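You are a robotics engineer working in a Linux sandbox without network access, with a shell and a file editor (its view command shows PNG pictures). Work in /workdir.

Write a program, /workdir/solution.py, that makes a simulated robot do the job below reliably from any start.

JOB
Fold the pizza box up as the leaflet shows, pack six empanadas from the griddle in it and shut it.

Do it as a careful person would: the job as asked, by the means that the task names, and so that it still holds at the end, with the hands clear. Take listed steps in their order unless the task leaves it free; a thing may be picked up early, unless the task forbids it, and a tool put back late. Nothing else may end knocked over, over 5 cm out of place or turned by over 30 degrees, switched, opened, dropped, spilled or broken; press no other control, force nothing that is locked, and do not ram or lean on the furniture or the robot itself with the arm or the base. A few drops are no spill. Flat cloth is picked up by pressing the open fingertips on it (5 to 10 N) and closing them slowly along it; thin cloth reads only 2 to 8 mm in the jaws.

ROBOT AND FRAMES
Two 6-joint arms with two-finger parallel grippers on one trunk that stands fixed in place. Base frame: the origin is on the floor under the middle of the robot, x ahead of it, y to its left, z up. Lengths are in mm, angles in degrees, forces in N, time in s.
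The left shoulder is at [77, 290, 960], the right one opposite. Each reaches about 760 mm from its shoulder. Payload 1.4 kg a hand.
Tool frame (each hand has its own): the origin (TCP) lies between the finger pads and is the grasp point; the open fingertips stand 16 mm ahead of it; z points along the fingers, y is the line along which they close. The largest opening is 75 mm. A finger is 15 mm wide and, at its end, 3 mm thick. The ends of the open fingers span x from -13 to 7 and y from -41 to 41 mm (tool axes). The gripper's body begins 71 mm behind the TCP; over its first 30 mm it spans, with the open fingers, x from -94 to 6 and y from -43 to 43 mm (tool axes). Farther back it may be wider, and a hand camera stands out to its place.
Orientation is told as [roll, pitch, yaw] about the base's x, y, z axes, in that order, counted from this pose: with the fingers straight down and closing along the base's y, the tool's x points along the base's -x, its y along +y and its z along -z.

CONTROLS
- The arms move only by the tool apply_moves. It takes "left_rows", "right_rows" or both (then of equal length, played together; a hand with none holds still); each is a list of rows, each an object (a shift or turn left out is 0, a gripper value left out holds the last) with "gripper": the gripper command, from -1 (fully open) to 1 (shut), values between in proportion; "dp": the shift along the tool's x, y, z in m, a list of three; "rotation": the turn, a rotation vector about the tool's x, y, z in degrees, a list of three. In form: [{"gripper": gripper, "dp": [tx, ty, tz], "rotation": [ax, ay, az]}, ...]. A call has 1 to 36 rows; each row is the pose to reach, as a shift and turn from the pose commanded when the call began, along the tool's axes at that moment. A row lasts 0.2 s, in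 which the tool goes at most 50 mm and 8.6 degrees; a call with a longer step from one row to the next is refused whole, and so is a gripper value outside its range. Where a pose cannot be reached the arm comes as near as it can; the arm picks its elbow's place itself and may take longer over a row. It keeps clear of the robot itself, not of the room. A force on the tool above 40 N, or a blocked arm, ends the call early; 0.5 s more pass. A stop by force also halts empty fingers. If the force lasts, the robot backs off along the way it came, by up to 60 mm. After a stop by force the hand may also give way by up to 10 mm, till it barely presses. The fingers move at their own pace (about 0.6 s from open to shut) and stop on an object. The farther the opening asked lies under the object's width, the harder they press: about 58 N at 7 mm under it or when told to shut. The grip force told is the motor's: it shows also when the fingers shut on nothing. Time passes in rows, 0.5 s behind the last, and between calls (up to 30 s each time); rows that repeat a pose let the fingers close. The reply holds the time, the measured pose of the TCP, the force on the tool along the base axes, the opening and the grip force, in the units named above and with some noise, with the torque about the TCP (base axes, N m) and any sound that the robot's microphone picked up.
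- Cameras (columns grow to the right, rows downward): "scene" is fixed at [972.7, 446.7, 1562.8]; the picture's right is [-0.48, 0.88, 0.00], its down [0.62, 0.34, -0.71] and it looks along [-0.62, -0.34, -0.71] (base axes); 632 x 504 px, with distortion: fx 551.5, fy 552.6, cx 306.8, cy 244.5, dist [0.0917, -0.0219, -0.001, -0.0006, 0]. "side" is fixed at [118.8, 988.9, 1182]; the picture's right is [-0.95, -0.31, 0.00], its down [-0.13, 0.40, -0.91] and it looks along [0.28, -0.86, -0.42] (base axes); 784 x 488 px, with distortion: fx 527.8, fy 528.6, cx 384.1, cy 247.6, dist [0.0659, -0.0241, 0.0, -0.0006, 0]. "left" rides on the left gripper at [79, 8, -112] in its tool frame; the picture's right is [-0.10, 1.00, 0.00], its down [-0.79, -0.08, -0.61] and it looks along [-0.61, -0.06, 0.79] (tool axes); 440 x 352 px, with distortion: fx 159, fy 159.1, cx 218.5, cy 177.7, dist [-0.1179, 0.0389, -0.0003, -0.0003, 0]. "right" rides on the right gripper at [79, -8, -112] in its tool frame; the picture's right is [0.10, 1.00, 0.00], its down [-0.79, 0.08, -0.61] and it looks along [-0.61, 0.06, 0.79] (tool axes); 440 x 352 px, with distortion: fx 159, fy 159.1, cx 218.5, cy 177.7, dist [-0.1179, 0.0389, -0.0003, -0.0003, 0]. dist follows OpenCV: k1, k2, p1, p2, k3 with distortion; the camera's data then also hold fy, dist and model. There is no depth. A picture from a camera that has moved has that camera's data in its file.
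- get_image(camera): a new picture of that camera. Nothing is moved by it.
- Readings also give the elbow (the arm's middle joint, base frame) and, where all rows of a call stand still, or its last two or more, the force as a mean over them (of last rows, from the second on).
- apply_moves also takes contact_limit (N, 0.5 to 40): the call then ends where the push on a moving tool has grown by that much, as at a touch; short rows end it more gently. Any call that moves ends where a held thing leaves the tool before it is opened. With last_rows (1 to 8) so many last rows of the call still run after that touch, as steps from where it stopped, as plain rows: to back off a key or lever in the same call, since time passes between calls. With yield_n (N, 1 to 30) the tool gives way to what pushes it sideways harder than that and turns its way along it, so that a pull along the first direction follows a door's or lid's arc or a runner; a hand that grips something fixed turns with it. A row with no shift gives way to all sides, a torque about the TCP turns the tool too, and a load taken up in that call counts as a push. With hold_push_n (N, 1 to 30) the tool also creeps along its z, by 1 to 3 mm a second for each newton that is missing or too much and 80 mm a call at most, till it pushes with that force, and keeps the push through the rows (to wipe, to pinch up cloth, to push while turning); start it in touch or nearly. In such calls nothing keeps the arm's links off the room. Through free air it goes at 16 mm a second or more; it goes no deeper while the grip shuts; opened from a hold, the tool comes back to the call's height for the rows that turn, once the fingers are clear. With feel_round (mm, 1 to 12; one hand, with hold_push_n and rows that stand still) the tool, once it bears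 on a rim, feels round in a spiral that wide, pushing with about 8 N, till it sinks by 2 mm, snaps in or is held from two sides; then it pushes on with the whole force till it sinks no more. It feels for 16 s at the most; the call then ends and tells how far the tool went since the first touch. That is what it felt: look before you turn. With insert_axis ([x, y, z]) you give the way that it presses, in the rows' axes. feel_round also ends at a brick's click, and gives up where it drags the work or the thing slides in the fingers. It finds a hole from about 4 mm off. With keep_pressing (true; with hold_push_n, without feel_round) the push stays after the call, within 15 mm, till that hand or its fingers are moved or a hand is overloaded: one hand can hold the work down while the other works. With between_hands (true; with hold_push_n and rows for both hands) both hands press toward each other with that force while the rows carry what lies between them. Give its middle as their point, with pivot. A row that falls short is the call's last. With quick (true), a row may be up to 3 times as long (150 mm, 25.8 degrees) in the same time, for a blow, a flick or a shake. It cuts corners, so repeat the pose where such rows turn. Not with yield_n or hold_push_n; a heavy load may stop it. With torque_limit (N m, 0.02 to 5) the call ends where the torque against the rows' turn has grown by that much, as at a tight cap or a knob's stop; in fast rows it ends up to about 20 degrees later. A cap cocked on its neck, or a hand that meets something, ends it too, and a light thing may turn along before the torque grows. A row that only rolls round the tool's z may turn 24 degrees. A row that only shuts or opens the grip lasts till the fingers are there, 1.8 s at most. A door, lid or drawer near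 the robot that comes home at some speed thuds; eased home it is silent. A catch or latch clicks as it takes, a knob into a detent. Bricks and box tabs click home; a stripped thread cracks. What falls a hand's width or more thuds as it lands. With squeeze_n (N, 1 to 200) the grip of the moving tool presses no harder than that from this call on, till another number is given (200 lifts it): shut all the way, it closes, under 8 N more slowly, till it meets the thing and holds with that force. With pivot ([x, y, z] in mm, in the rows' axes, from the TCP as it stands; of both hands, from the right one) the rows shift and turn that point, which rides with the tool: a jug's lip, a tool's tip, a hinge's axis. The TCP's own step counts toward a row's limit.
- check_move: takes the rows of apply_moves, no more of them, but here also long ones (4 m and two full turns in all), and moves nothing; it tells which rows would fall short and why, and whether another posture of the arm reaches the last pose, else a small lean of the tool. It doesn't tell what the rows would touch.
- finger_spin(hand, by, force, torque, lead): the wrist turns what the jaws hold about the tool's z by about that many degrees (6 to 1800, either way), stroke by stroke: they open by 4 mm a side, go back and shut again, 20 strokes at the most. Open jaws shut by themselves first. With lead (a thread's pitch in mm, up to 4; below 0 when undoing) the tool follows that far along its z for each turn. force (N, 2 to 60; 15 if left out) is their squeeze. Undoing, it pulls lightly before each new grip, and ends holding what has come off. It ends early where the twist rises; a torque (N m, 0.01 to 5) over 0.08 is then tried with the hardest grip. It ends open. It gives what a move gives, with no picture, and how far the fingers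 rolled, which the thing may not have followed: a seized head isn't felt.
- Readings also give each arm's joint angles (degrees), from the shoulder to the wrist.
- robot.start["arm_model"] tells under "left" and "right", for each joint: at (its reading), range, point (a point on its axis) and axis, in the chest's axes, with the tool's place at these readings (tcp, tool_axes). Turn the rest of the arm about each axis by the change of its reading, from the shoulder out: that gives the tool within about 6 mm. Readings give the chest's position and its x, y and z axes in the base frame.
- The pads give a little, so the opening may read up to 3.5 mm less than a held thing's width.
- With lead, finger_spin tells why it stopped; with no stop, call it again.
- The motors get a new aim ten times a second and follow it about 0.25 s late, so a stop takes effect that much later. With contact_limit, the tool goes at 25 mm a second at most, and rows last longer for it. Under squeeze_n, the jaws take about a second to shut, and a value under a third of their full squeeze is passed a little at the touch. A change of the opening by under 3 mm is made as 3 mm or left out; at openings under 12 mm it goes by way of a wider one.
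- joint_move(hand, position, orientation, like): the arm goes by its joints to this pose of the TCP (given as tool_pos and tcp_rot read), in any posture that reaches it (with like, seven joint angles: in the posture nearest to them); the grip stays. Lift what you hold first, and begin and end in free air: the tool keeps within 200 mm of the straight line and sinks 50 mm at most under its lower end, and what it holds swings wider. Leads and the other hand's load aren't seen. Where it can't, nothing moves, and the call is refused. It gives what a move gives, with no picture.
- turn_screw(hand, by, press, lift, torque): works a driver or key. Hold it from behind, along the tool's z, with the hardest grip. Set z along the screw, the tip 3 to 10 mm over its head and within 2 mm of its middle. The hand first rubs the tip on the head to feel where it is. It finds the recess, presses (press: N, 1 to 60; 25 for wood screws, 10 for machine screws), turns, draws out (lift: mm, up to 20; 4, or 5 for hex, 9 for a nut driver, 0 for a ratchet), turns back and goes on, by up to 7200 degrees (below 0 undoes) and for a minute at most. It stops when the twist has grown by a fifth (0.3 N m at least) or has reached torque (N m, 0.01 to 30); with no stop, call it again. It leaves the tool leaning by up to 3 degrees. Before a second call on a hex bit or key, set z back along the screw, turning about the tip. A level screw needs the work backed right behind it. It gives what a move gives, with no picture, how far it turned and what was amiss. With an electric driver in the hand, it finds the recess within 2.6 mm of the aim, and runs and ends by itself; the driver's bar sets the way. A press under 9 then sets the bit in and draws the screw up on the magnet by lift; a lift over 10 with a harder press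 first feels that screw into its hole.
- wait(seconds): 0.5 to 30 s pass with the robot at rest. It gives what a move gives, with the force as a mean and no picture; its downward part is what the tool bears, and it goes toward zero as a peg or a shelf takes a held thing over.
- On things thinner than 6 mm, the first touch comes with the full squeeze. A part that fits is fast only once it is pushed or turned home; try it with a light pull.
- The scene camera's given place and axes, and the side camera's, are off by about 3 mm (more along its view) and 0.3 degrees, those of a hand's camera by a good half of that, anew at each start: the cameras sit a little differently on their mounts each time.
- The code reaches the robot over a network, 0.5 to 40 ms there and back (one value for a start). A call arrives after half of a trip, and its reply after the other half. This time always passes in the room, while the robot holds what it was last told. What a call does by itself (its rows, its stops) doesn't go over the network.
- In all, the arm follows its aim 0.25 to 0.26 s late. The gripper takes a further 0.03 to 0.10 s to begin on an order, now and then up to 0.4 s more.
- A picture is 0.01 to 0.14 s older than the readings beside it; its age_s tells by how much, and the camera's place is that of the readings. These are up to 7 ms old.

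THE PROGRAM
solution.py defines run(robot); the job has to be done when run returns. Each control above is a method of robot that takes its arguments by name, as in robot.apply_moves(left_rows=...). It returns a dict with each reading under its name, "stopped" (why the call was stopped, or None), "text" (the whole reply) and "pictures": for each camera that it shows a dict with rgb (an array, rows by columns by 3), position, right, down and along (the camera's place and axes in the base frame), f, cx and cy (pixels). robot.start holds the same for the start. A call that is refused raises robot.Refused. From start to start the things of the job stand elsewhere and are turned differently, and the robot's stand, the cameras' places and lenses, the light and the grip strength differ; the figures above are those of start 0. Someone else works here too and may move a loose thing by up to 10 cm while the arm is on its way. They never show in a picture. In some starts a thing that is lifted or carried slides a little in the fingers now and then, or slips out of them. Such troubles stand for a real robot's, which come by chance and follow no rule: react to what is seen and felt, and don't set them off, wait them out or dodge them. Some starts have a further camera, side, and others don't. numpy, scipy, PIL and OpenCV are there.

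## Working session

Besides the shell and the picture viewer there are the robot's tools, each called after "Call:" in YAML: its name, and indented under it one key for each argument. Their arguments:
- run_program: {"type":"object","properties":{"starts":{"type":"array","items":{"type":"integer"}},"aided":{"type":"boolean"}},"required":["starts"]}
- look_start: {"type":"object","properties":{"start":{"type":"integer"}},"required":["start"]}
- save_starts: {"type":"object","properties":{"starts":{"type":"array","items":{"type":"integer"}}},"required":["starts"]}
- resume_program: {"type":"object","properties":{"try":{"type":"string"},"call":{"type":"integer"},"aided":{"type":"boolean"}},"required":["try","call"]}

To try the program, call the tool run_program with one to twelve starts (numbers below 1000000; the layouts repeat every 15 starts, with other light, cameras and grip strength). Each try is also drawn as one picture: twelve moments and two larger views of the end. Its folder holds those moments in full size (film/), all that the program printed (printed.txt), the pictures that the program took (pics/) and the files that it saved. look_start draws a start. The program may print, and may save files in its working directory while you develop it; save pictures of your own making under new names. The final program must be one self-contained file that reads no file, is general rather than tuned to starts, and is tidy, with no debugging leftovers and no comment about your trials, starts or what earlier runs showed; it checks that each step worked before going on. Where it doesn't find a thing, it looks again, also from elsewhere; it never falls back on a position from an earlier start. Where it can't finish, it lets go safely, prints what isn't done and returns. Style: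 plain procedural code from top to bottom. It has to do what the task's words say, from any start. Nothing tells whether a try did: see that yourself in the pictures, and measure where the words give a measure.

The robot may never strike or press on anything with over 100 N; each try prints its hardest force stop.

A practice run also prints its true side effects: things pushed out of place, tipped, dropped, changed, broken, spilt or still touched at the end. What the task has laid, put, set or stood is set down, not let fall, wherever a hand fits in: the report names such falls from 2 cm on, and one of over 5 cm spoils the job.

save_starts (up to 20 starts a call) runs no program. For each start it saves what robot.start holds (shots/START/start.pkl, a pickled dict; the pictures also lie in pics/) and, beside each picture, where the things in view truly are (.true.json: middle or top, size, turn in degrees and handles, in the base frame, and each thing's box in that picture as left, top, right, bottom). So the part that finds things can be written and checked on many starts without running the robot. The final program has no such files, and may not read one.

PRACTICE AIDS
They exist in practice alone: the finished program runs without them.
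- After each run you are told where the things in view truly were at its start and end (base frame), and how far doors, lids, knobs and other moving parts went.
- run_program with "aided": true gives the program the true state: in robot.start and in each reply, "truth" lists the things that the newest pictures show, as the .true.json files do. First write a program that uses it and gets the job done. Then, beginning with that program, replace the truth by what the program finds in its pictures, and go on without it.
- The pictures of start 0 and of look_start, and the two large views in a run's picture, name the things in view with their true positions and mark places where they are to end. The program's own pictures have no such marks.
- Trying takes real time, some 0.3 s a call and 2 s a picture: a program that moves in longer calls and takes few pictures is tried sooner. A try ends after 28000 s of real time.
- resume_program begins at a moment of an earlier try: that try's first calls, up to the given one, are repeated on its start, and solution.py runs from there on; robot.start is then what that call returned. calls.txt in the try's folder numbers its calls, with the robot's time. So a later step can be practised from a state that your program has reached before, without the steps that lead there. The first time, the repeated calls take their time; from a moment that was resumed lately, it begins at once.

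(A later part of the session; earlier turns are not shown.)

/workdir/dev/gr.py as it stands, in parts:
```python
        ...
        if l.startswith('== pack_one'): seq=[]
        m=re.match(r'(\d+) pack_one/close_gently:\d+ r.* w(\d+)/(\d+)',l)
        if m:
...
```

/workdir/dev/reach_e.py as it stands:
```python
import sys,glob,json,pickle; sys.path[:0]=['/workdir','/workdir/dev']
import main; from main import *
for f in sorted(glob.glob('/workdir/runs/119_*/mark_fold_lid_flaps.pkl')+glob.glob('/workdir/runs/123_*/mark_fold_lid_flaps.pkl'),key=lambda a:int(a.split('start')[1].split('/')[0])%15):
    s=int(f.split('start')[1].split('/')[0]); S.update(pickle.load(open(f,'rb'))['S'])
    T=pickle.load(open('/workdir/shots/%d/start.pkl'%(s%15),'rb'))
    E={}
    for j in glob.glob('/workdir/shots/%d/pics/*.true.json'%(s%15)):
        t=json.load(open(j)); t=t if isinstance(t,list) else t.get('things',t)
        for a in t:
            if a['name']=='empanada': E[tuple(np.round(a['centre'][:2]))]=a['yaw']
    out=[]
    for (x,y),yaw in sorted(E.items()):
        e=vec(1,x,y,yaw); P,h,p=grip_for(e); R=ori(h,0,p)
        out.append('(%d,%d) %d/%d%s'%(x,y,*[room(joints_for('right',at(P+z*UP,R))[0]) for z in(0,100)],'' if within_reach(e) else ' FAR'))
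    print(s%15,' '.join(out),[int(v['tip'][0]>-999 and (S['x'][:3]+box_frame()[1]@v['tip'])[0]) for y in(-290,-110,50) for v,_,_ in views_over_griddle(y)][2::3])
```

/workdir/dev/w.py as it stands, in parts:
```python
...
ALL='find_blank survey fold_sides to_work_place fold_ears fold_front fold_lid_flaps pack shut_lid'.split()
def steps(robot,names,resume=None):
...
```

```bash
cd /workdir; for r in 121_start4 121_start19; do ./dry $r survey fold_sides to_work_place fold_ears fold_front fold_lid_flaps "bring_to(pack_place(),(8,10,3))" "[(travel('right',OVER_BOX),draw_nearer(vec(1,x,y,72),[vec(551,-117)])) for x,y in ((583,-19),(615,78),(625,-141),(657,-44),(689,54),(704,44))]" shut_lid 2>&1 | cut -c1-200; done
```

```text
fold_sides calls 67, 158 s, pictures 22 box [393.  71.   2.]
to_work_place calls 83, 197 s, pictures 34 box [378. 111.   8.]
fold_ears calls 130, 315 s, pictures 44 box [363. 175.  18.]
fold_front calls 177, 407 s, pictures 47 box [363. 175.  18.]
fold_lid_flaps calls 276, 638 s, pictures 81 box [384.  75.   4.]
bring_to(pack_place(),(8,10,3)) calls 281, 651 s, pictures 83 box [384.  50.   5.]
[(travel('right',OVER_BOX),draw_nearer(vec(1,x,y,72),[vec(551,-117)])) for x,y in ((583,-19),(615,78),(625,-141),(657,-44),(689,54),(704,44))] calls 305, 739 s, pictures 83 box [384.  50.   5.]
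shut_lid calls 339, 847 s, pictures 86 box [384.  50.   5.]
fold_front:1375/crease_front:1259/nudge_left_side:1241 shelf 12 [array([217., 182., 791.]), array([390.,  38., 758.])]
fold_front:1375/crease_front:1259/nudge_left_side:1241 gap 23 [array([-102.,   52.,   51.]), array([ -17., -138.,   16.])]
fold_front:1387/seat_tabs:1346 gap 25 [array([ 86., -98.,  68.]), array([ -36., -105.,   18.])]
fold_front:1387/seat_tabs:1349/set_jaws:652 gap 25 [array([ 86., -98.,  70.]), array([ -36., -105.,   18.])]
fold_front:1387/seat_tabs:1350/set_jaws:652 gap 25 [array([ 86., -98.,  70.]), array([ -36., -105.,   18.])]
fold_front:1387/seat_tabs:1351/bear_down:1334 gap 25 [array([ 86., -98.,  68.]), array([ -36., -105.,   18.])]
fold_front:1387/seat_tabs:1353 gap 25 [array([ 86., -98.,  68.]), array([ -36., -105.,   18.])]
fold_front:1387/seat_tabs:1355/set_jaws:652 gap 25 [array([ 86., -98.,  68.]), array([ -36., -105.,   18.])]
fold_front:1387/seat_tabs:1356/bear_down:1334 gap 25 [array([ 86., -98.,  68.]), array([ -36., -105.,   18.])]
fold_front:1387/seat_tabs:1357 gap 25 [array([ 86., -98.,  68.]), array([ -36., -105.,   18.])]
fold_lid_flaps:1401/fold_flap:1101/crack:988 leaflet left 6 [491. 467. 805.]
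fold_lid_flaps:1401/fold_flap:1101/crack:990 leaflet left 7 [491. 467. 807.]
fold_lid_flaps:1401/fold_flap:1101/crack:998 leaflet left 14 [491. 459. 812.]
fold_lid_flaps:1401/fold_flap:1103/raise_flap:1017 leaflet left 8 [491. 466. 806.]
fold_lid_flaps:1401/fold_flap:1103/raise_flap:1021 leaflet left 13 [490. 468. 833.]
fold_lid_flaps:1401/fold_flap:1105/raise_flap:1017 leaflet left 21 [456. 483. 806.]
travel:668 gap 25 [array([ -1., 144., 130.]), array([-16., -16., 188.])]
draw_nearer:1523/travel:668 gap -4 [array([ -1., 144., 130.]), array([156.,  -2., 137.])]
draw_nearer:1524/raking:1518/reaches:563/joints_for:557 loaded room right -11 [25. 91. 14. 39. 87. 88.]
draw_nearer:1525/raking:1518/reaches:563/joints_for:557 loaded room right -11 [24. 91. 14. 39. 87. 88.]
shut_lid:1768/swing_lid:1695 leaflet left 19 [391. 561. 819.]
fold_sides calls 67, 159 s, pictures 22 box [390.  63.   0.]
to_work_place calls 83, 199 s, pictures 34 box [372. 111.   6.]
fold_ears calls 130, 317 s, pictures 44 box [369. 183.  22.]
fold_front calls 177, 409 s, pictures 47 box [369. 183.  22.]
fold_lid_flaps calls 276, 641 s, pictures 81 box [369.  75.   6.]
bring_to(pack_place(),(8,10,3)) calls 281, 653 s, pictures 83 box [384.  58.   9.]
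[(travel('right',OVER_BOX),draw_nearer(vec(1,x,y,72),[vec(551,-117)])) for x,y in ((583,-19),(615,78),(625,-141),(657,-44),(689,54),(704,44))] calls 305, 745 s, pictures 83 box [384.  58.   9.]
shut_lid calls 339, 854 s, pictures 86 box [384.  58.   9.]
fold_front:1375/crease_front:1259/nudge_left_side:1241 gap 19 [array([-100.,   50.,   51.]), array([ -18., -138.,    6.])]
fold_lid_flaps:1401/fold_flap:1101/crack:988 leaflet left 11 [485. 467. 805.]
fold_lid_flaps:1401/fold_flap:1101/crack:990 leaflet left 11 [485. 467. 807.]
fold_lid_flaps:1401/fold_flap:1101/crack:998 leaflet left 18 [485. 459. 812.]
fold_lid_flaps:1401/fold_flap:1103/raise_flap:1017 leaflet left 12 [485. 466. 806.]
fold_lid_flaps:1401/fold_flap:1103/raise_flap:1021 leaflet left 18 [484. 468. 833.]
travel:668 gap 20 [array([  2., 142., 130.]), array([-14., -14., 178.])]
draw_nearer:1523/travel:668 gap 1 [array([  2., 142., 130.]), array([151., -17., 127.])]
draw_nearer:1524/raking:1518/reaches:563/joints_for:557 loaded room right -11 [25. 92. 14. 38. 87. 88.]
draw_nearer:1525/raking:1518/reaches:563/joints_for:557 loaded room right -11 [24. 92. 14. 38. 87. 88.]
shut_lid:1767/lift_lid:1670 shelf 12 [array([305., 445., 808.]), array([397., -59., 776.])]
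```

```bash
cd /workdir; cat > solution.py <<'E'
import sys; sys.path.insert(0,'/workdir/dev')
from w import *
D["emps"]=1
def run(robot): steps(robot,ALL)
E
```

```text
(no output)
```

Call:
run_program:
  starts: [4,19,34,49,0,11,8,5]
  aided: true

```text
start 4: the program ran to its end; ended at 1689 s after 919 calls; force stops 0; side effects: none; picture: runs/124_start4/film.png
truly, at the start (base frame, mm): pizza box middle [331.0, 161.0, 741.0], turned 59.0 degrees; empanada middle [583.0, -19.0, 757.0], turned 69.0 degrees; pizza box inside top [330.0, 162.0, 743.0], turned 59.0 degrees; empanada middle [551.0, -117.0, 757.0], turned 76.0 degrees; empanada middle [625.0, -141.0, 757.0], turned 67.0 degrees; empanada middle [657.0, -44.0, 757.0], turned 78.0 degrees; empanada middle [689.0, 54.0, 757.0], turned 70.0 degrees; empanada middle [615.0, 78.0, 757.0], turned 77.0 degrees; pizza box left side middle [265.0, 52.0, 741.0], turned to 0.0 degrees (shut 90.0, open 0.0); pizza box back wall middle [223.0, 227.0, 741.0], turned to -0.0 degrees (shut 90.0, open 0.0); pizza box front wall middle [440.0, 95.0, 741.0], turned to -0.0 degrees (shut 90.0, open 0.0); pizza box left back ear middle [157.0, 119.0, 741.0], turned to 0.0 degrees (shut 90.0, open 0.0); pizza box right side middle [398.0, 269.0, 741.0], turned to 0.0 degrees (shut 90.0, open 0.0); pizza box left front ear middle [374.0, -14.0, 741.0], turned to -0.0 degrees (shut 90.0, open 0.0); pizza box wall top middle [465.0, 79.0, 741.0], turned to -0.0 degrees (shut 90.0, open 0.0); pizza box inner wall middle [489.0, 65.0, 741.0], turned to -0.0 degrees (shut 90.0, open 0.0)
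truly, at the end (base frame, mm): pizza box middle [420.0, 12.0, 741.0], turned 10.0 degrees; empanada middle [385.0, -46.0, 756.0], turned 13.0 degrees; pizza box inside top [420.0, 14.0, 743.0], turned 10.0 degrees; empanada middle [378.0, -4.0, 756.0], turned 19.0 degrees; empanada middle [359.0, 34.0, 756.0], turned 35.0 degrees; empanada middle [473.0, -28.0, 756.0], turned 15.0 degrees; empanada middle [464.0, 19.0, 756.0], turned 16.0 degrees; empanada middle [451.0, 60.0, 756.0], turned 0.0 degrees; pizza box wall top middle [437.0, -85.0, 793.0], turned to 87.0 degrees (shut 90.0, open 0.0); pizza box front wall middle [437.0, -88.0, 767.0], turned to 89.4 degrees (shut 90.0, open 0.0); pizza box inner wall middle [436.0, -81.0, 768.0], turned to 92.2 degrees (shut 90.0, open 0.0); pizza box left front ear middle [365.0, -97.0, 768.0], turned to 89.6 degrees (shut 90.0, open 0.0); pizza box right side middle [521.0, 29.0, 767.0], turned to 89.0 degrees (shut 90.0, open 0.0); pizza box left side middle [320.0, -5.0, 767.0], turned to 89.0 degrees (shut 90.0, open 0.0); griddle middle [637.0, -38.0, 745.0], turned -16.0 degrees; pizza box lid flap middle [399.0, 140.0, 951.0], turned to 75.0 degrees (shut 90.0, open 0.0)
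truly, parts that move: pizza box left side turns from 90 (shut) to 0 (open) degrees: 0 at the start, 0 to 136.2 on the way, 89 at the end; pizza box back wall turns from 90 (shut) to 0 (open) degrees: -0 at the start, -28.4 to 34.4 on the way, 13.9 at the end; pizza box front wall turns from 90 (shut) to 0 (open) degrees: -0 at the start, -0.1 to 90.6 on the way, 89.4 at the end; pizza box left back ear turns from 90 (shut) to 0 (open) degrees: 0 at the start, -3.3 to 172 on the way, 172 at the end; pizza box right side turns from 90 (shut) to 0 (open) degrees: 0 at the start, 0 to 136.3 on the way, 89 at the end; pizza box left front ear turns from 90 (shut) to 0 (open) degrees: -0 at the start, -3.4 to 156.1 on the way, 89.6 at the end; pizza box wall top turns from 90 (shut) to 0 (open) degrees: -0 at the start, -0 to 89.8 on the way, 87 at the end; pizza box inner wall turns from 90 (shut) to 0 (open) degrees: -0 at the start, -0 to 115.2 on the way, 92.2 at the end
FAILED the lid does not stay shut

start 19: the program ran to its end; ended at 1248 s after 689 calls; force stops 0; side effects: none; picture: runs/124_start19/film.png
truly, at the start (base frame, mm): pizza box middle [331.0, 161.0, 741.0], turned 59.0 degrees; empanada middle [583.0, -19.0, 757.0], turned 69.0 degrees; pizza box inside top [330.0, 162.0, 743.0], turned 59.0 degrees; empanada middle [551.0, -117.0, 757.0], turned 76.0 degrees; empanada middle [625.0, -141.0, 757.0], turned 67.0 degrees; empanada middle [657.0, -44.0, 757.0], turned 78.0 degrees; empanada middle [689.0, 54.0, 757.0], turned 70.0 degrees; empanada middle [615.0, 78.0, 757.0], turned 77.0 degrees; pizza box left side middle [265.0, 52.0, 741.0], turned to 0.0 degrees (shut 90.0, open 0.0); pizza box back wall middle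 [223.0, 227.0, 741.0], turned to -0.0 degrees (shut 90.0, open 0.0); pizza box front wall middle [440.0, 95.0, 741.0], turned to -0.0 degrees (shut 90.0, open 0.0); pizza box left back ear middle [157.0, 119.0, 741.0], turned to 0.0 degrees (shut 90.0, open 0.0); pizza box right side middle [398.0, 269.0, 741.0], turned to 0.0 degrees (shut 90.0, open 0.0); pizza box left front ear middle [374.0, -14.0, 741.0], turned to -0.0 degrees (shut 90.0, open 0.0); pizza box wall top middle [465.0, 79.0, 741.0], turned to -0.0 degrees (shut 90.0, open 0.0); pizza box right back ear middle [290.0, 335.0, 741.0], turned to 0.0 degrees (shut 90.0, open 0.0)
truly, at the end (base frame, mm): pizza box middle [386.0, 46.0, 741.0], turned 4.0 degrees; empanada middle [344.0, -8.0, 756.0], turned 8.0 degrees; pizza box inside top [386.0, 48.0, 743.0], turned 4.0 degrees; empanada middle [340.0, 42.0, 756.0], turned 8.0 degrees; empanada middle [336.0, 96.0, 756.0], turned 7.0 degrees; empanada middle [432.0, 1.0, 756.0], turned 8.0 degrees; empanada middle [427.0, 50.0, 756.0], turned 9.0 degrees; empanada middle [424.0, 102.0, 756.0], turned 6.0 degrees; pizza box leaflet middle [574.0, 491.0, 873.0], turned -46.0 degrees; pizza box left back ear middle [306.0, 139.0, 767.0], turned to 89.8 degrees (shut 90.0, open 0.0); pizza box back wall middle [378.0, 148.0, 767.0], turned to 88.3 degrees (shut 90.0, open 0.0); kitchen scale middle [615.0, -587.0, 829.0], turned -135.0 degrees; pizza box right back ear middle [452.0, 150.0, 767.0], turned to 89.5 degrees (shut 90.0, open 0.0)
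truly, parts that move: pizza box left side turns from 90 (shut) to 0 (open) degrees: 0 at the start, 0 to 137.8 on the way, 89.5 at the end; pizza box back wall turns from 90 (shut) to 0 (open) degrees: -0 at the start, -27.7 to 90.5 on the way, 88.3 at the end; pizza box front wall turns from 90 (shut) to 0 (open) degrees: -0 at the start, -0 to 90.5 on the way, 89.4 at the end; pizza box left back ear turns from 90 (shut) to 0 (open) degrees: 0 at the start, -5 to 166.1 on the way, 89.8 at the end; pizza box right side turns from 90 (shut) to 0 (open) degrees: 0 at the start, 0 to 136.5 on the way, 89.5 at the end; pizza box left front ear turns from 90 (shut) to 0 (open) degrees: -0 at the start, -4.8 to 152.8 on the way, 89.6 at the end; pizza box wall top turns from 90 (shut) to 0 (open) degrees: -0 at the start, -0 to 90.4 on the way, 90.3 at the end; pizza box right back ear turns from 90 (shut) to 0 (open) degrees: 0 at the start, -3.1 to 168.2 on the way, 89.5 at the end

start 34: the program ran to its end; ended at 1552 s after 860 calls; force stops 0; side effects: none; picture: runs/124_start34/film.png
truly, at the start (base frame, mm): pizza box middle [331.0, 161.0, 741.0], turned 59.0 degrees; empanada middle [583.0, -19.0, 757.0], turned 69.0 degrees; pizza box inside top [330.0, 162.0, 743.0], turned 59.0 degrees; empanada middle [551.0, -117.0, 757.0], turned 76.0 degrees; empanada middle [625.0, -141.0, 757.0], turned 67.0 degrees; empanada middle [657.0, -44.0, 757.0], turned 78.0 degrees; empanada middle [689.0, 54.0, 757.0], turned 70.0 degrees; empanada middle [615.0, 78.0, 757.0], turned 77.0 degrees; pizza box left side middle [265.0, 52.0, 741.0], turned to 0.0 degrees (shut 90.0, open 0.0); pizza box back wall middle [223.0, 227.0, 741.0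], turned to -0.0 degrees (shut 90.0, open 0.0); pizza box front wall middle [440.0, 95.0, 741.0], turned to -0.0 degrees (shut 90.0, open 0.0); pizza box left back ear middle [157.0, 119.0, 741.0], turned to 0.0 degrees (shut 90.0, open 0.0); pizza box left front ear middle [374.0, -14.0, 741.0], turned to -0.0 degrees (shut 90.0, open 0.0); pizza box wall top middle [465.0, 79.0, 741.0], turned to -0.0 degrees (shut 90.0, open 0.0); pizza box right side middle [398.0, 269.0, 741.0], turned to 0.0 degrees (shut 90.0, open 0.0); pizza box inner wall middle [489.0, 65.0, 741.0], turned to -0.0 degrees (shut 90.0, open 0.0)
truly, at the end (base frame, mm): pizza box middle [387.0, 77.0, 742.0], turned 3.0 degrees; empanada middle [342.0, 26.0, 757.0], turned 6.0 degrees; pizza box inside top [387.0, 79.0, 743.0], turned 3.0 degrees; empanada middle [341.0, 76.0, 757.0], turned 5.0 degrees; empanada middle [334.0, 130.0, 757.0], turned 6.0 degrees; empanada middle [434.0, 33.0, 756.0], turned 5.0 degrees; empanada middle [428.0, 80.0, 757.0], turned 6.0 degrees; empanada middle [426.0, 133.0, 757.0], turned 5.0 degrees; pizza box wall top middle [392.0, -21.0, 793.0], turned to 89.8 degrees (shut 90.0, open 0.0); pizza box front wall middle [393.0, -24.0, 767.0], turned to 89.4 degrees (shut 90.0, open 0.0); pizza box inner wall middle [392.0, -17.0, 767.0], turned to 89.4 degrees (shut 90.0, open 0.0); pizza box left front ear middle [320.0, -25.0, 767.0], turned to 89.6 degrees (shut 90.0, open 0.0); pizza box lid flap middle [368.0, 434.0, 759.0], turned to 57.7 degrees (shut 90.0, open 0.0); pizza box left lid wing middle [278.0, 325.0, 762.0], turned to 94.1 degrees (shut 90.0, open 0.0); pizza box left side middle [285.0, 72.0, 767.0], turned to 89.2 degrees (shut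 90.0, open 0.0); pizza box right side middle [489.0, 83.0, 767.0], turned to 89.4 degrees (shut 90.0, open 0.0)
truly, parts that move: pizza box left side turns from 90 (shut) to 0 (open) degrees: 0 at the start, 0 to 135.6 on the way, 89.2 at the end; pizza box back wall turns from 90 (shut) to 0 (open) degrees: -0 at the start, -31.4 to 0.6 on the way, -0.7 at the end; pizza box front wall turns from 90 (shut) to 0 (open) degrees: -0 at the start, -0.3 to 90.6 on the way, 89.4 at the end; pizza box left back ear turns from 90 (shut) to 0 (open) degrees: 0 at the start, -2.5 to 161.4 on the way, 82.8 at the end; pizza box left front ear turns from 90 (shut) to 0 (open) degrees: -0 at the start, -2.5 to 156.6 on the way, 89.6 at the end; pizza box wall top turns from 90 (shut) to 0 (open) degrees: -0 at the start, -0 to 89.9 on the way, 89.8 at the end; pizza box right side turns from 90 (shut) to 0 (open) degrees: 0 at the start, 0 to 135.9 on the way, 89.4 at the end; pizza box inner wall turns from 90 (shut) to 0 (open) degrees: -0 at the start, -0 to 115.2 on the way, 89.4 at the end
FAILED the lid does not stay shut

start 49: the program ran to its end; ended at 1295 s after 725 calls; force stops 0; side effects: wj empanada5 broken; picture: runs/124_start49/film.png
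truly, at the start (base frame, mm): pizza box middle [331.0, 161.0, 741.0], turned 59.0 degrees; empanada middle [583.0, -19.0, 757.0], turned 69.0 degrees; pizza box inside top [330.0, 162.0, 743.0], turned 59.0 degrees; empanada middle [551.0, -117.0, 757.0], turned 76.0 degrees; empanada middle [625.0, -141.0, 757.0], turned 67.0 degrees; empanada middle [657.0, -44.0, 757.0], turned 78.0 degrees; empanada middle [689.0, 54.0, 757.0], turned 70.0 degrees; empanada middle [615.0, 78.0, 757.0], turned 77.0 degrees; kitchen scale tare button middle [515.0, -565.0, 839.0], slid to -0.0 (shut 0.0, open 2.0); pizza box back wall middle [223.0, 227.0, 741.0], turned to -0.0 degrees (shut 90.0, open 0.0); pizza box left side middle [265.0, 52.0, 741.0], turned to 0.0 degrees (shut 90.0, open 0.0); pizza box left back ear middle [157.0, 119.0, 741.0], turned to 0.0 degrees (shut 90.0, open 0.0); pizza box right side middle [398.0, 269.0, 741.0], turned to 0.0 degrees (shut 90.0, open 0.0); pizza box front wall middle [440.0, 95.0, 741.0], turned to -0.0 degrees (shut 90.0, open 0.0); pizza box right back ear middle [290.0, 335.0, 741.0], turned to 0.0 degrees (shut 90.0, open 0.0); pizza box wall top middle [465.0, 79.0, 741.0], turned to -0.0 degrees (shut 90.0, open 0.0)
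truly, at the end (base frame, mm): pizza box middle [386.0, 50.0, 741.0], turned 4.0 degrees; empanada middle [342.0, -3.0, 756.0], turned 7.0 degrees; pizza box inside top [386.0, 52.0, 743.0], turned 4.0 degrees; empanada middle [338.0, 48.0, 756.0], turned 7.0 degrees; empanada middle [332.0, 101.0, 756.0], turned 7.0 degrees; empanada middle [424.0, 6.0, 756.0], turned 7.0 degrees; empanada middle [425.0, 54.0, 756.0], turned 9.0 degrees; empanada middle [420.0, 107.0, 756.0], turned 7.0 degrees; kitchen scale tare button middle [515.0, -565.0, 839.0], slid to -0.0 (shut 0.0, open 2.0); pizza box leaflet middle [574.0, 491.0, 873.0], turned -46.0 degrees; pizza box left back ear middle [306.0, 143.0, 767.0], turned to 89.6 degrees (shut 90.0, open 0.0); pizza box back wall middle [379.0, 152.0, 767.0], turned to 90.0 degrees (shut 90.0, open 0.0); kitchen scale middle [615.0, -587.0, 829.0], turned -135.0 degrees; pizza box right back ear middle [452.0, 154.0, 767.0], turned to 89.6 degrees (shut 90.0, open 0.0)
truly, parts that move: kitchen scale tare button slides from 0 (shut) to 2 (open) mm: -0 at the start, -0 to -0 on the way, -0 at the end; pizza box back wall turns from 90 (shut) to 0 (open) degrees: -0 at the start, -31.8 to 90.5 on the way, 90 at the end; pizza box left side turns from 90 (shut) to 0 (open) degrees: 0 at the start, 0 to 136.3 on the way, 89.4 at the end; pizza box left back ear turns from 90 (shut) to 0 (open) degrees: 0 at the start, -2.9 to 164.5 on the way, 89.6 at the end; pizza box right side turns from 90 (shut) to 0 (open) degrees: 0 at the start, 0 to 135.9 on the way, 89.4 at the end; pizza box front wall turns from 90 (shut) to 0 (open) degrees: -0 at the start, -0 to 90.6 on the way, 89.4 at the end; pizza box right back ear turns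 from 90 (shut) to 0 (open) degrees: 0 at the start, -2.2 to 167.2 on the way, 89.6 at the end; pizza box wall top turns from 90 (shut) to 0 (open) degrees: -0 at the start, -0 to 90 on the way, 89.9 at the end

start 0: the program ran to its end; ended at 1125 s after 631 calls; force stops 0; side effects: none; picture: runs/124_start0/film.png
truly, at the start (base frame, mm): pizza box middle [303.0, 180.0, 741.0], turned -2.0 degrees; empanada middle [557.0, -196.0, 757.0], turned -5.0 degrees; pizza box inside top [303.0, 182.0, 743.0], turned -2.0 degrees; empanada middle [454.0, -190.0, 757.0], turned 3.0 degrees; empanada middle [352.0, -185.0, 757.0], turned -8.0 degrees; empanada middle [356.0, -107.0, 757.0], turned 1.0 degrees; empanada middle [459.0, -112.0, 757.0], turned -6.0 degrees; empanada middle [562.0, -118.0, 757.0], turned 2.0 degrees; sponge middle [210.0, -540.0, 836.0], turned 0.0 degrees; pizza box front wall middle [299.0, 53.0, 741.0], turned to -0.0 degrees (shut 90.0, open 0.0); pizza box wall top middle [298.0, 24.0, 741.0], turned to -0.0 degrees (shut 90.0, open 0.0); pastry ball middle [280.0, -670.0, 836.0], turned 41.0 degrees; pastry ball middle [210.0, -670.0, 836.0], turned 83.0 degrees; pizza box right side middle [430.0, 176.0, 741.0], turned to 0.0 degrees (shut 90.0, open 0.0); pizza box inner wall middle [297.0, -5.0, 741.0], turned to 0.0 degrees (shut 90.0, open 0.0); pizza box right front ear middle [426.0, 49.0, 741.0], turned to -0.0 degrees (shut 90.0, open 0.0)
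truly, at the end (base frame, mm): pizza box middle [386.0, 57.0, 741.0], turned 5.0 degrees; empanada middle [346.0, 2.0, 756.0], turned 9.0 degrees; pizza box inside top [386.0, 58.0, 743.0], turned 5.0 degrees; empanada middle [342.0, 52.0, 756.0], turned 6.0 degrees; empanada middle [340.0, 105.0, 756.0], turned 5.0 degrees; empanada middle [434.0, 14.0, 756.0], turned 5.0 degrees; empanada middle [428.0, 62.0, 756.0], turned 6.0 degrees; empanada middle [426.0, 115.0, 756.0], turned 6.0 degrees; sponge middle [210.0, -540.0, 836.0], turned 0.0 degrees; pastry ball middle [280.0, -670.0, 836.0], turned 41.0 degrees; pastry ball middle [210.0, -670.0, 836.0], turned 83.0 degrees; pestle middle [90.0, -750.0, 890.0], turned 0.0 degrees; kitchen scale middle [-30.0, -600.0, 829.0], turned 180.0 degrees; pizza box left back ear middle [305.0, 148.0, 767.0], turned to 90.2 degrees (shut 90.0, open 0.0); pizza box back wall middle [378.0, 159.0, 767.0], turned to 87.9 degrees (shut 90.0, open 0.0); pizza box right back ear middle [451.0, 161.0, 767.0], turned to 89.5 degrees (shut 90.0, open 0.0)
truly, parts that move: pizza box front wall turns from 90 (shut) to 0 (open) degrees: -0 at the start, -0 to 90.6 on the way, 89.5 at the end; pizza box wall top turns from 90 (shut) to 0 (open) degrees: -0 at the start, -0.1 to 81.8 on the way, 81.7 at the end; pizza box right side turns from 90 (shut) to 0 (open) degrees: 0 at the start, 0 to 135.7 on the way, 89.6 at the end; pizza box inner wall turns from 90 (shut) to 0 (open) degrees: 0 at the start, 0 to 115.4 on the way, 97.5 at the end; pizza box right front ear turns from 90 (shut) to 0 (open) degrees: -0 at the start, -1.8 to 154.7 on the way, 89.6 at the end; pizza box left side turns from 90 (shut) to 0 (open) degrees: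 0 at the start, 0 to 135.2 on the way, 89.6 at the end; pizza box back wall turns from 90 (shut) to 0 (open) degrees: -0 at the start, -3 to 90.6 on the way, 87.9 at the end; pizza box right back ear turns from 90 (shut) to 0 (open) degrees: 0 at the start, -1.9 to 165.8 on the way, 89.5 at the end

start 11: the program ran to its end; ended at 1215 s after 691 calls; force stops 0; side effects: wj empanada6 broken; picture: runs/124_start11/film.png
truly, at the start (base frame, mm): pizza box middle [351.0, 110.0, 741.0], turned 27.0 degrees; empanada middle [409.0, -199.0, 757.0], turned 169.0 degrees; pizza box inside top [351.0, 112.0, 743.0], turned 27.0 degrees; empanada middle [507.0, -228.0, 757.0], turned 158.0 degrees; empanada middle [288.0, -244.0, 757.0], turned 168.0 degrees; empanada middle [386.0, -273.0, 757.0], turned 160.0 degrees; empanada middle [310.0, -169.0, 757.0], turned 161.0 degrees; empanada middle [485.0, -303.0, 757.0], turned 167.0 degrees; griddle middle [398.0, -234.0, 745.0], turned 73.0 degrees; pizza box left side middle [238.0, 52.0, 741.0], turned to 0.0 degrees (shut 90.0, open 0.0); pizza box left front ear middle [297.0, -62.0, 741.0], turned to -0.0 degrees (shut 90.0, open 0.0); pizza box left back ear middle [180.0, 164.0, 741.0], turned to 0.0 degrees (shut 90.0, open 0.0); pizza box front wall middle [410.0, -3.0, 741.0], turned to -0.0 degrees (shut 90.0, open 0.0); pizza box inner wall middle [436.0, -54.0, 741.0], turned to 0.0 degrees (shut 90.0, open 0.0); pizza box wall top middle [423.0, -29.0, 741.0], turned to -0.0 degrees (shut 90.0, open 0.0); pizza box back wall middle [293.0, 223.0, 741.0], turned to -0.0 degrees (shut 90.0, open 0.0)
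truly, at the end (base frame, mm): pizza box middle [388.0, 56.0, 741.0], turned 3.0 degrees; empanada middle [349.0, 5.0, 756.0], turned -176.0 degrees; pizza box inside top [388.0, 58.0, 743.0], turned 3.0 degrees; empanada middle [346.0, 56.0, 756.0], turned -176.0 degrees; empanada middle [343.0, 106.0, 756.0], turned -178.0 degrees; empanada middle [436.0, 11.0, 756.0], turned -178.0 degrees; empanada middle [434.0, 61.0, 756.0], turned -177.0 degrees; empanada middle [428.0, 114.0, 756.0], turned 180.0 degrees; sponge middle [210.0, -590.0, 836.0], turned 0.0 degrees; pastry ball middle [280.0, -720.0, 836.0], turned 41.0 degrees; pastry ball middle [210.0, -720.0, 836.0], turned 83.0 degrees; griddle middle [398.0, -235.0, 745.0], turned 73.0 degrees; pizza box left back ear middle [309.0, 150.0, 767.0], turned to 89.6 degrees (shut 90.0, open 0.0); pizza box back wall middle [382.0, 157.0, 767.0], turned to 90.0 degrees (shut 90.0, open 0.0); kitchen scale middle [-30.0, -650.0, 829.0], turned 180.0 degrees; kitchen scale tare button middle [-85.0, -564.0, 839.0], slid to -0.0 (shut 0.0, open 2.0)
truly, parts that move: pizza box left side turns from 90 (shut) to 0 (open) degrees: 0 at the start, 0 to 136.8 on the way, 89.4 at the end; pizza box left front ear turns from 90 (shut) to 0 (open) degrees: -0 at the start, -3.5 to 156.5 on the way, 89.6 at the end; pizza box left back ear turns from 90 (shut) to 0 (open) degrees: 0 at the start, -3.6 to 167.3 on the way, 89.6 at the end; pizza box front wall turns from 90 (shut) to 0 (open) degrees: -0 at the start, -0 to 90.6 on the way, 89.4 at the end; pizza box inner wall turns from 90 (shut) to 0 (open) degrees: 0 at the start, 0 to 117.8 on the way, 92.3 at the end; pizza box wall top turns from 90 (shut) to 0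 (open) degrees: -0 at the start, -0 to 87.3 on the way, 86.9 at the end; pizza box back wall turns from 90 (shut) to 0 (open) degrees: -0 at the start, -3 to 90.5 on the way, 90 at the end; pizza box right side turns from 90 (shut) to 0 (open) degrees: 0 at the start, 0 to 135.3 on the way, 89.4 at the end

start 8: the program ran to its end; ended at 1143 s after 645 calls; force stops 0; side effects: none; picture: runs/124_start8/film.png
truly, at the start (base frame, mm): pizza box middle [334.0, 128.0, 741.0], turned 19.0 degrees; empanada middle [449.0, -220.0, 757.0], turned 8.0 degrees; pizza box inside top [334.0, 129.0, 743.0], turned 19.0 degrees; empanada middle [550.0, -139.0, 757.0], turned 7.0 degrees; empanada middle [552.0, -217.0, 757.0], turned 0.0 degrees; empanada middle [344.0, -145.0, 757.0], turned 6.0 degrees; empanada middle [447.0, -142.0, 757.0], turned -1.0 degrees; empanada middle [346.0, -223.0, 757.0], turned -3.0 degrees; pizza box front wall middle [375.0, 7.0, 741.0], turned to -0.0 degrees (shut 90.0, open 0.0); pizza box left side middle [214.0, 87.0, 741.0], turned to 0.0 degrees (shut 90.0, open 0.0); pizza box wall top middle [384.0, -20.0, 741.0], turned to -0.0 degrees (shut 90.0, open 0.0); pizza box left front ear middle [255.0, -34.0, 741.0], turned to -0.0 degrees (shut 90.0, open 0.0); pizza box inner wall middle [393.0, -47.0, 741.0], turned to 0.0 degrees (shut 90.0, open 0.0); pizza box right side middle [455.0, 168.0, 741.0], turned to 0.0 degrees (shut 90.0, open 0.0); pizza box right front ear middle [495.0, 48.0, 741.0], turned to -0.0 degrees (shut 90.0, open 0.0); pizza box back wall middle [293.0, 248.0, 741.0], turned to -0.0 degrees (shut 90.0, open 0.0)
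truly, at the end (base frame, mm): pizza box middle [389.0, 52.0, 741.0], turned 3.0 degrees; empanada middle [351.0, -1.0, 756.0], turned 7.0 degrees; pizza box inside top [389.0, 53.0, 743.0], turned 3.0 degrees; empanada middle [349.0, 50.0, 756.0], turned 6.0 degrees; empanada middle [343.0, 102.0, 756.0], turned 4.0 degrees; empanada middle [441.0, 5.0, 756.0], turned 6.0 degrees; empanada middle [433.0, 56.0, 756.0], turned 7.0 degrees; empanada middle [432.0, 109.0, 756.0], turned 5.0 degrees; sponge middle [210.0, -540.0, 836.0], turned 0.0 degrees; pastry ball middle [280.0, -670.0, 836.0], turned 41.0 degrees; pastry ball middle [210.0, -670.0, 836.0], turned 83.0 degrees; pestle middle [90.0, -750.0, 890.0], turned 0.0 degrees; kitchen scale middle [-30.0, -600.0, 829.0], turned 180.0 degrees; pizza box left back ear middle [310.0, 146.0, 767.0], turned to 89.5 degrees (shut 90.0, open 0.0); pizza box back wall middle [383.0, 154.0, 767.0], turned to 88.5 degrees (shut 90.0, open 0.0); griddle middle [448.0, -183.0, 745.0], turned -88.0 degrees
truly, parts that move: pizza box front wall turns from 90 (shut) to 0 (open) degrees: -0 at the start, -0 to 90.5 on the way, 89.5 at the end; pizza box left side turns from 90 (shut) to 0 (open) degrees: 0 at the start, 0 to 136.5 on the way, 89.5 at the end; pizza box wall top turns from 90 (shut) to 0 (open) degrees: -0 at the start, -0 to 93.6 on the way, 92.7 at the end; pizza box left front ear turns from 90 (shut) to 0 (open) degrees: -0 at the start, -2.6 to 155.9 on the way, 89.6 at the end; pizza box inner wall turns from 90 (shut) to 0 (open) degrees: 0 at the start, 0 to 114.3 on the way, 86.5 at the end; pizza box right side turns from 90 (shut) to 0 (open) degrees: 0 at the start, 0 to 136 on the way, 89.7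 at the end; pizza box right front ear turns from 90 (shut) to 0 (open) degrees: -0 at the start, -2.2 to 150.8 on the way, 89.6 at the end; pizza box back wall turns from 90 (shut) to 0 (open) degrees: -0 at the start, -2.9 to 90.6 on the way, 88.5 at the end

start 5: the program ran to its end; ended at 1107 s after 624 calls; force stops 1, the hardest at 40 N; side effects: none; picture: runs/124_start5/film.png
truly, at the start (base frame, mm): pizza box middle [398.0, 165.0, 741.0], turned -4.0 degrees; empanada middle [352.0, -120.0, 757.0], turned 154.0 degrees; pizza box inside top [398.0, 167.0, 743.0], turned -4.0 degrees; empanada middle [507.0, -276.0, 757.0], turned 160.0 degrees; empanada middle [446.0, -163.0, 757.0], turned 162.0 degrees; empanada middle [539.0, -205.0, 757.0], turned 151.0 degrees; empanada middle [413.0, -234.0, 757.0], turned 153.0 degrees; empanada middle [320.0, -191.0, 757.0], turned 161.0 degrees; pizza box left front ear middle [261.0, 48.0, 741.0], turned to -0.0 degrees (shut 90.0, open 0.0); pizza box front wall middle [388.0, 38.0, 741.0], turned to -0.0 degrees (shut 90.0, open 0.0); pizza box left side middle [271.0, 175.0, 741.0], turned to 0.0 degrees (shut 90.0, open 0.0); pizza box wall top middle [385.0, 9.0, 741.0], turned to -0.0 degrees (shut 90.0, open 0.0); pizza box inner wall middle [383.0, -19.0, 741.0], turned to -0.0 degrees (shut 90.0, open 0.0); griddle middle [430.0, -197.0, 745.0], turned 66.0 degrees; pizza box right front ear middle [514.0, 28.0, 741.0], turned to -0.0 degrees (shut 90.0, open 0.0); pizza box left back ear middle [281.0, 301.0, 741.0], turned to 0.0 degrees (shut 90.0, open 0.0)
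truly, at the end (base frame, mm): pizza box middle [388.0, 54.0, 741.0], turned 4.0 degrees; empanada middle [346.0, -2.0, 756.0], turned -177.0 degrees; pizza box inside top [388.0, 56.0, 743.0], turned 4.0 degrees; empanada middle [346.0, 50.0, 756.0], turned -177.0 degrees; empanada middle [338.0, 101.0, 756.0], turned -178.0 degrees; empanada middle [433.0, 7.0, 756.0], turned -178.0 degrees; empanada middle [431.0, 57.0, 756.0], turned -178.0 degrees; empanada middle [428.0, 109.0, 756.0], turned -179.0 degrees; sponge middle [210.0, -540.0, 836.0], turned 0.0 degrees; pastry ball middle [280.0, -670.0, 836.0], turned 41.0 degrees; pastry ball middle [210.0, -670.0, 836.0], turned 83.0 degrees; pestle middle [90.0, -750.0, 890.0], turned 0.0 degrees; kitchen scale middle [-30.0, -600.0, 829.0], turned 180.0 degrees; pizza box left back ear middle [308.0, 148.0, 767.0], turned to 89.5 degrees (shut 90.0, open 0.0); pizza box back wall middle [381.0, 157.0, 767.0], turned to 87.9 degrees (shut 90.0, open 0.0); griddle middle [430.0, -197.0, 745.0], turned 66.0 degrees
truly, parts that move: pizza box left front ear turns from 90 (shut) to 0 (open) degrees: -0 at the start, -3.6 to 155 on the way, 89.6 at the end; pizza box front wall turns from 90 (shut) to 0 (open) degrees: -0 at the start, -0 to 90.5 on the way, 89.5 at the end; pizza box left side turns from 90 (shut) to 0 (open) degrees: 0 at the start, 0 to 136.9 on the way, 89.6 at the end; pizza box wall top turns from 90 (shut) to 0 (open) degrees: -0 at the start, -0 to 86.3 on the way, 86.2 at the end; pizza box inner wall turns from 90 (shut) to 0 (open) degrees: -0 at the start, -0 to 115 on the way, 93 at the end; pizza box right front ear turns from 90 (shut) to 0 (open) degrees: -0 at the start, -2 to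 153.5 on the way, 89.6 at the end; pizza box left back ear turns from 90 (shut) to 0 (open) degrees: 0 at the start, -3.6 to 167.7 on the way, 89.5 at the end; pizza box right side turns from 90 (shut) to 0 (open) degrees: 0 at the start, 0 to 135.8 on the way, 89.7 at the end
```

```bash
cd /workdir; for s in 11 49; do echo "### $s"; awk '/MARK fold_lid_flaps/{f=1} /MARK pack/{f=0} f' runs/124_start$s/log.txt | grep -E '^(==|!!)|close_gently|draw_nearer:' | sed 's/ e=.*//; s/pack_one\///' | cut -c1-150; done
```

```text
### 11
== bring_to [387.  58.   3.] 
== shove [387.  58.   3.] 
== pack_one [-45. -48.] 62.0 
520 close_gently:1543 r[-125,-320,9][-112,-273,9] F[-1,0,0] w49/0 
521 close_gently:1543 r[-125,-322,9][-112,-272,9] F[-1,0,0] w52/0 
522 close_gently:1543 r[-124,-316,9][-114,-277,9] F[-1,0,0] w40/4 
523 close_gently:1544 
== pack_one [-45.   2.] 
538 close_gently:1543 r[-101,-248,9][-83,-203,9] F[0,0,-1] w48/0 
539 close_gently:1543 r[-102,-249,9][-83,-201,9] F[0,0,-1] w52/0 
540 close_gently:1543 r[-99,-242,9][-86,-208,9] F[0,0,-1] w36/26 
541 close_gently:1544 
542 close_gently:1543 r[-102,-249,9][-83,-201,9] F[1,1,-1] w52/0 
543 close_gently:1543 r[-100,-244,9][-84,-205,9] F[0,0,-1] w42/0 
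544 close_gently:1544 
545 close_gently:1543 r[-101,-249,9][-82,-201,9] F[0,0,-1] w52/0 
546 close_gently:1543 r[-100,-244,9][-86,-207,9] F[1,0,-1] w40/0 
547 close_gently:1544 
548 close_gently:1543 r[-102,-249,9][-83,-202,9] F[1,1,-1] w51/0 
549 close_gently:1543 r[-101,-245,9][-85,-206,9] F[1,0,-1] w42/0 
550 close_gently:1544 
551 close_gently:1543 r[-102,-249,9][-83,-202,9] F[2,1,-1] w51/0 
552 close_gently:1543 r[-100,-244,9][-85,-206,9] F[2,1,-1] w41/0 
553 close_gently:1544 
554 close_gently:1543 r[-102,-249,9][-84,-202,9] F[1,1,-1] w50/0 
555 close_gently:1543 r[-100,-244,9][-86,-207,9] F[0,0,-1] w40/0 
556 close_gently:1544 
557 close_gently:1543 r[-102,-248,9][-84,-203,9] F[1,0,-1] w48/0 
558 close_gently:1543 r[-99,-242,9][-86,-209,9] F[1,0,-1] w36/4 
559 close_gently:1544 
== pack_one [-45.  52.] 62.0 
574 close_gently:1543 r[-28,-354,10][-11,-311,10] F[2,0,-4] w47/0 
575 close_gently:1543 r[-28,-357,10][-9,-309,10] F[2,0,-4] w52/0 
576 close_gently:1543 r[-26,-352,10][-11,-314,10] F[2,0,-3] w40/3 
577 close_gently:1544 
== pack_one [ 45. -48.] 
592 close_gently:1543 r[3,-284,10][13,-238,10] F[-1,0,-3] w47/0 
593 close_gently:1543 r[3,-286,10][14,-235,10] F[-1,-1,-3] w52/0 
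594 close_gently:1543 r[4,-281,10][13,-241,10] F[-1,-1,-3] w41/3 
595 close_gently:1544 
== pack_one [45.  2.] 62.0 
610 close_gently:1543 r[72,-389,10][82,-343,10] F[1,0,-3] w48/0 
611 close_gently:1543 r[71,-391,10][83,-341,10] F[1,0,-3] w52/0 
612 close_gently:1543 r[72,-385,10][82,-346,10] F[1,0,-3] w40/4 
613 close_gently:1544 
== pack_one [45. 52.] 
628 close_gently:1543 r[96,-316,10][114,-272,10] F[-2,0,-3] w47/1 
629 close_gently:1543 r[97,-317,10][116,-268,10] F[0,0,-3] w52/0 
630 close_gently:1543 r[99,-312,10][113,-274,10] F[0,0,-3] w41/2 
631 close_gently:1544 
### 49
== bring_to [387.  50.   5.] 
== shove [387.  50.   5.] 
== pack_one [-45. -48.] 62.0 
489 close_gently:1543 r[178,-184,11][134,-168,11] F[2,1,-2] w47/0 
490 close_gently:1543 r[181,-185,11][132,-167,11] F[-1,0,-2] w52/0 
491 close_gently:1543 r[176,-182,11][137,-168,11] F[0,0,-2] w41/4 
492 close_gently:1544 
== pack_one [-45.   2.] 62.0 
507 close_gently:1543 r[218,-90,13][176,-69,13] F[7,3,-2] w47/0 
508 close_gently:1543 r[220,-90,12][173,-66,12] F[-8,-2,-2] w52/0 
509 close_gently:1543 r[216,-88,13][179,-69,13] F[-4,0,-2] w41/5 
510 close_gently:1544 
== draw_nearer 
520 pack/draw_nearer:1524 r[243,-216,32] F[0,0,-4] w0/39
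521 pack/draw_nearer:1525 r[166,-190,95] F[3,1,2] w0/39
== pack_one [-45.  52.] 
538 close_gently:1543 r[181,-194,12][137,-174,12] F[-5,0,-2] w48/0 
539 close_gently:1543 r[183,-194,12][136,-174,12] F[-7,0,-2] w52/0 
540 close_gently:1543 r[178,-191,12][141,-175,12] F[-7,0,-2] w41/4
541 close_gently:1544 
== draw_nearer 
551 pack/draw_nearer:1524 r[238,26,35] F[8,3,-4] w0/42
552 pack/draw_nearer:1525 r[186,-97,94] F[1,0,2] w0/42
== pack_one [ 45. -48.] 62.0 
569 close_gently:1543 r[209,-106,13][167,-86,13] F[-9,-2,-3] w47/0
570 close_gently:1543 r[212,-106,13][165,-84,13] F[-7,-1,-2] w52/0 
571 close_gently:1543 r[207,-103,13][170,-85,13] F[1,1,-2] w41/0
572 close_gently:1544 
573 close_gently:1543 r[213,-105,14][166,-83,13] F[-1,0,-2] w52/0 
574 close_gently:1543 r[207,-102,13][170,-85,13] F[-2,0,-2] w40/1 
575 close_gently:1544 
576 close_gently:1543 r[214,-105,14][167,-83,13] F[7,3,-2] w52/0 
577 close_gently:1543 r[208,-103,13][171,-85,13] F[3,1,-2] w40/0 
578 close_gently:1544 
579 close_gently:1543 r[214,-105,14][168,-83,13] F[1,1,-2] w52/0 
580 close_gently:1543 r[208,-102,13][172,-85,13] F[-8,-1,-2] w40/0 
581 close_gently:1544 
582 close_gently:1543 r[213,-104,13][167,-83,13] F[-18,-4,-2] w50/0 
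583 close_gently:1543 r[207,-102,14][172,-86,14] F[-2,0,-2] w39/1 
584 close_gently:1544 
585 close_gently:1543 r[213,-105,13][168,-83,13] F[-20,-5,-2] w50/0 
586 close_gently:1543 r[207,-102,13][172,-85,13] F[-15,-4,-2] w38/0 
587 close_gently:1544 
588 close_gently:1543 r[212,-104,14][169,-83,13] F[0,0,-2] w48/0 
589 close_gently:1543 r[205,-100,13][172,-85,13] F[3,1,-2] w36/5 
590 close_gently:1544 
== draw_nearer 
600 pack/draw_nearer:1524 r[285,-115,31] F[17,4,-4] w0/39
601 pack/draw_nearer:1525 r[169,-175,95] F[-3,-1,2] w0/38
== pack_one [45.  2.] 
618 close_gently:1543 r[175,-176,13][129,-160,13] F[1,1,-1] w48/0 
619 close_gently:1543 r[177,-176,13][127,-159,13] F[2,1,-1] w52/0 
620 close_gently:1543 r[171,-174,13][133,-161,13] F[2,1,-1] w40/5 
621 close_gently:1544 
== draw_nearer 
631 pack/draw_nearer:1524 r[322,-11,35] F[-5,-2,-3] w0/42
632 pack/draw_nearer:1525 r[229,-105,94] F[-4,-1,1] w0/42
== draw_nearer 
644 pack/draw_nearer:1524 r[236,-97,34] F[3,1,-4] w0/42 
645 pack/draw_nearer:1525 r[164,-174,96] F[-1,0,2] w0/42
== pack_one [45. 52.] 
662 close_gently:1543 r[176,-179,12][136,-153,12] F[5,1,-3] w47/0 
663 close_gently:1543 r[178,-180,12][135,-151,12] F[3,1,-2] w52/0 
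664 close_gently:1543 r[173,-176,12][139,-154,12] F[7,2,-2] w41/4
665 close_gently:1544 
```

```bash
cd /workdir; for s in 4 34; do echo "### $s"; awk '/MARK pack/{f=1} f' runs/124_start$s/log.txt | grep -E '^(==|!!|>>)' | cut -c1-170 | head -40; done
```

```text
### 4
== shut_lid 
== lift_lid 
>> look t1214/1639 box 385,71,4 err [-1.  6.  0.] WT 87(90) 
== swing_lid 
>> look t1264/1725 box 384,63,4 err [-2.  3.  1.] LBE 80(171) RBE 94(172) WT 86(90) BW 77(23) LID 72(125) LW 86(100) LF 115(53) 
== tuck 
!! shut_lid the lid does not stay shut
== back_off 
== shut_lid 
>> look t1364/1853 box 403,64,11 err [-4.  3. -0.] LBE 80(104) RBE 96(104) BW 77(15) LID 72(78) LW 86(91) RW 100(91) LF 115(65) 
== swing_lid 
>> look t1398/1906 box 405,66,11 err [-2.  5. -0.] LBE 80(172) RBE 96(172) BW 81(23) LID 76(126) LW 88(98) LF 75(64) 
== tuck 
!! shut_lid the lid does not stay shut
== back_off 
== shut_lid 
>> look t1490/2004 box 416,48,12 err [-3.  3.  0.] LBE 80(104) RBE 98(104) BW 80(12) LW 88(91) RW 100(91) 
== swing_lid 
>> look t1524/2055 box 416,49,12 err [-3.  4.  0.] LBE 80(172) RBE 98(172) BW 82(23) LID 54(126) LW 88(98) RW 91(98) LF 57(74) 
== tuck 
!! shut_lid the lid does not stay shut
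== back_off 
== shut_lid 
>> look t1599/2147 box 419,32,11 err [-1.  4. -0.] LBE 80(172) RBE 101(104) BW 82(13) LID 54(77) LW 88(91) LF 57(75) 
== swing_lid 
>> look t1633/2198 box 418,32,11 err [-2.  4. -0.] LBE 80(172) RBE 92(172) BW 77(23) LID 53(126) LW 88(98) RW 89(98) LF 70(75) 
== tuck 
!! shut_lid the lid does not stay shut
!!!! the lid does not stay shut
>> END t1689/2263 box 418,32,11 err [-2. 20.  1.] LBE 80(172) RBE 92(104) BW 77(14) LID 53(77) LW 88(91) LF 70(75) 
### 34
== shut_lid 
== swing_lid 
>> look t1196/1626 box 383,77,4 err [-2. -4.  0.] WT 86(90) BW 97(-1) LID 81(1) RW 99(94) LF 110(58) 
== tuck 
!! shut_lid the lid does not stay shut
== back_off 
== shut_lid 
>> look t1265/1673 box 381,77,4 err [-4. -3.  0.] WT 86(90) BW 97(-1) LID 81(1) RW 99(94) LF 110(58) 
== swing_lid 
>> look t1297/1714 box 384,75,4 err [-2. -4.  0.] WT 86(90) BW 99(-1) LID 80(1) RW 99(94) LF 100(58) 
== tuck 
!! shut_lid the lid does not stay shut
== back_off 
== shut_lid 
>> look t1366/1759 box 382,76,4 err [-4. -3. -0.] WT 86(90) BW 99(-1) LID 80(1) RW 99(94) LF 100(58) 
== swing_lid 
>> look t1397/1799 box 384,74,4 err [-3. -4.  1.] WT 86(90) BW 99(-1) LID 80(1) RW 98(94) LF 102(58) 
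== tuck 
!! shut_lid the lid does not stay shut
== back_off 
== shut_lid 
>> look t1466/1842 box 383,75,4 err [-4. -3.  1.] WT 86(90) BW 99(-1) LID 80(1) RW 98(94) LF 102(58) 
== swing_lid 
>> look t1498/1881 box 385,73,3 err [-2. -4.  0.] WT 86(90) BW 94(-1) LID 84(1) RW 102(94) LF 100(58) 
== tuck 
!! shut_lid the lid does not stay shut
!!!! the lid does not stay shut
>> END t1552/1918 box 385,73,3 err [-2. -4.  0.] WT 86(90) BW 94(-1) LID 84(1) RW 102(94) LF 100(58) 
```

```bash
cd /workdir; cat runs/116*/solution.py | head -60; ls -d runs/11[3-6]*; for s in 11 49; do echo "## $s"; for n in $(grep close_gently runs/124_start$s/log.txt | cut -d' ' -f1); do awk -v n=$n '$1==n-1{t=$2} $1==n{printf "%d:%.2f ", n, $2-t}' runs/124_start$s/calls.txt; done; echo; done; head -5 runs/124_start11/calls.txt
```

```text
import sys; sys.path.insert(0,'/workdir/dev')
from gy import *
import sys; sys.path.insert(0,'/workdir/dev')
from gy import *
import sys; sys.path.insert(0,'/workdir/dev')
from gy import *
runs/113_start5
runs/114_start5
runs/115_start2
runs/115_start5
runs/115_start6
runs/115_start8
runs/116_start2
runs/116_start5
runs/116_start8
## 11
520:1.50 521:0.80 522:1.20 523:1.00 538:1.40 539:0.80 540:1.30 541:1.10 542:0.70 543:1.20 544:1.00 545:1.00 546:1.70 547:1.10 548:0.90 549:1.40 550:1.00 551:1.00 552:1.30 553:1.00 554:0.80 555:1.40 556:1.00 557:0.90 558:1.20 559:1.10 574:1.60 575:0.90 576:1.40 577:1.00 592:1.60 593:0.70 594:1.90 595:1.00 610:1.60 611:0.90 612:1.40 613:1.00 628:1.50 629:1.00 630:1.10 631:1.10 
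## 49
489:1.50 490:0.80 491:1.10 492:1.00 507:1.50 508:1.20 509:1.20 510:1.00 538:1.40 539:1.20 540:1.10 541:1.10 569:1.50 570:0.80 571:2.00 572:1.00 573:0.90 574:1.20 575:1.00 576:0.90 577:1.10 578:1.10 579:0.90 580:1.10 581:1.00 582:1.00 583:1.10 584:1.00 585:1.00 586:1.10 587:1.00 588:0.90 589:1.20 590:1.00 618:1.50 619:1.20 620:1.60 621:1.00 662:1.60 663:0.90 664:1.10 665:1.10 
1 4.5 s apply_moves
2 6.1 s apply_moves
3 6.1 s get_image
4 7.8 s apply_moves
5 7.8 s get_image
```

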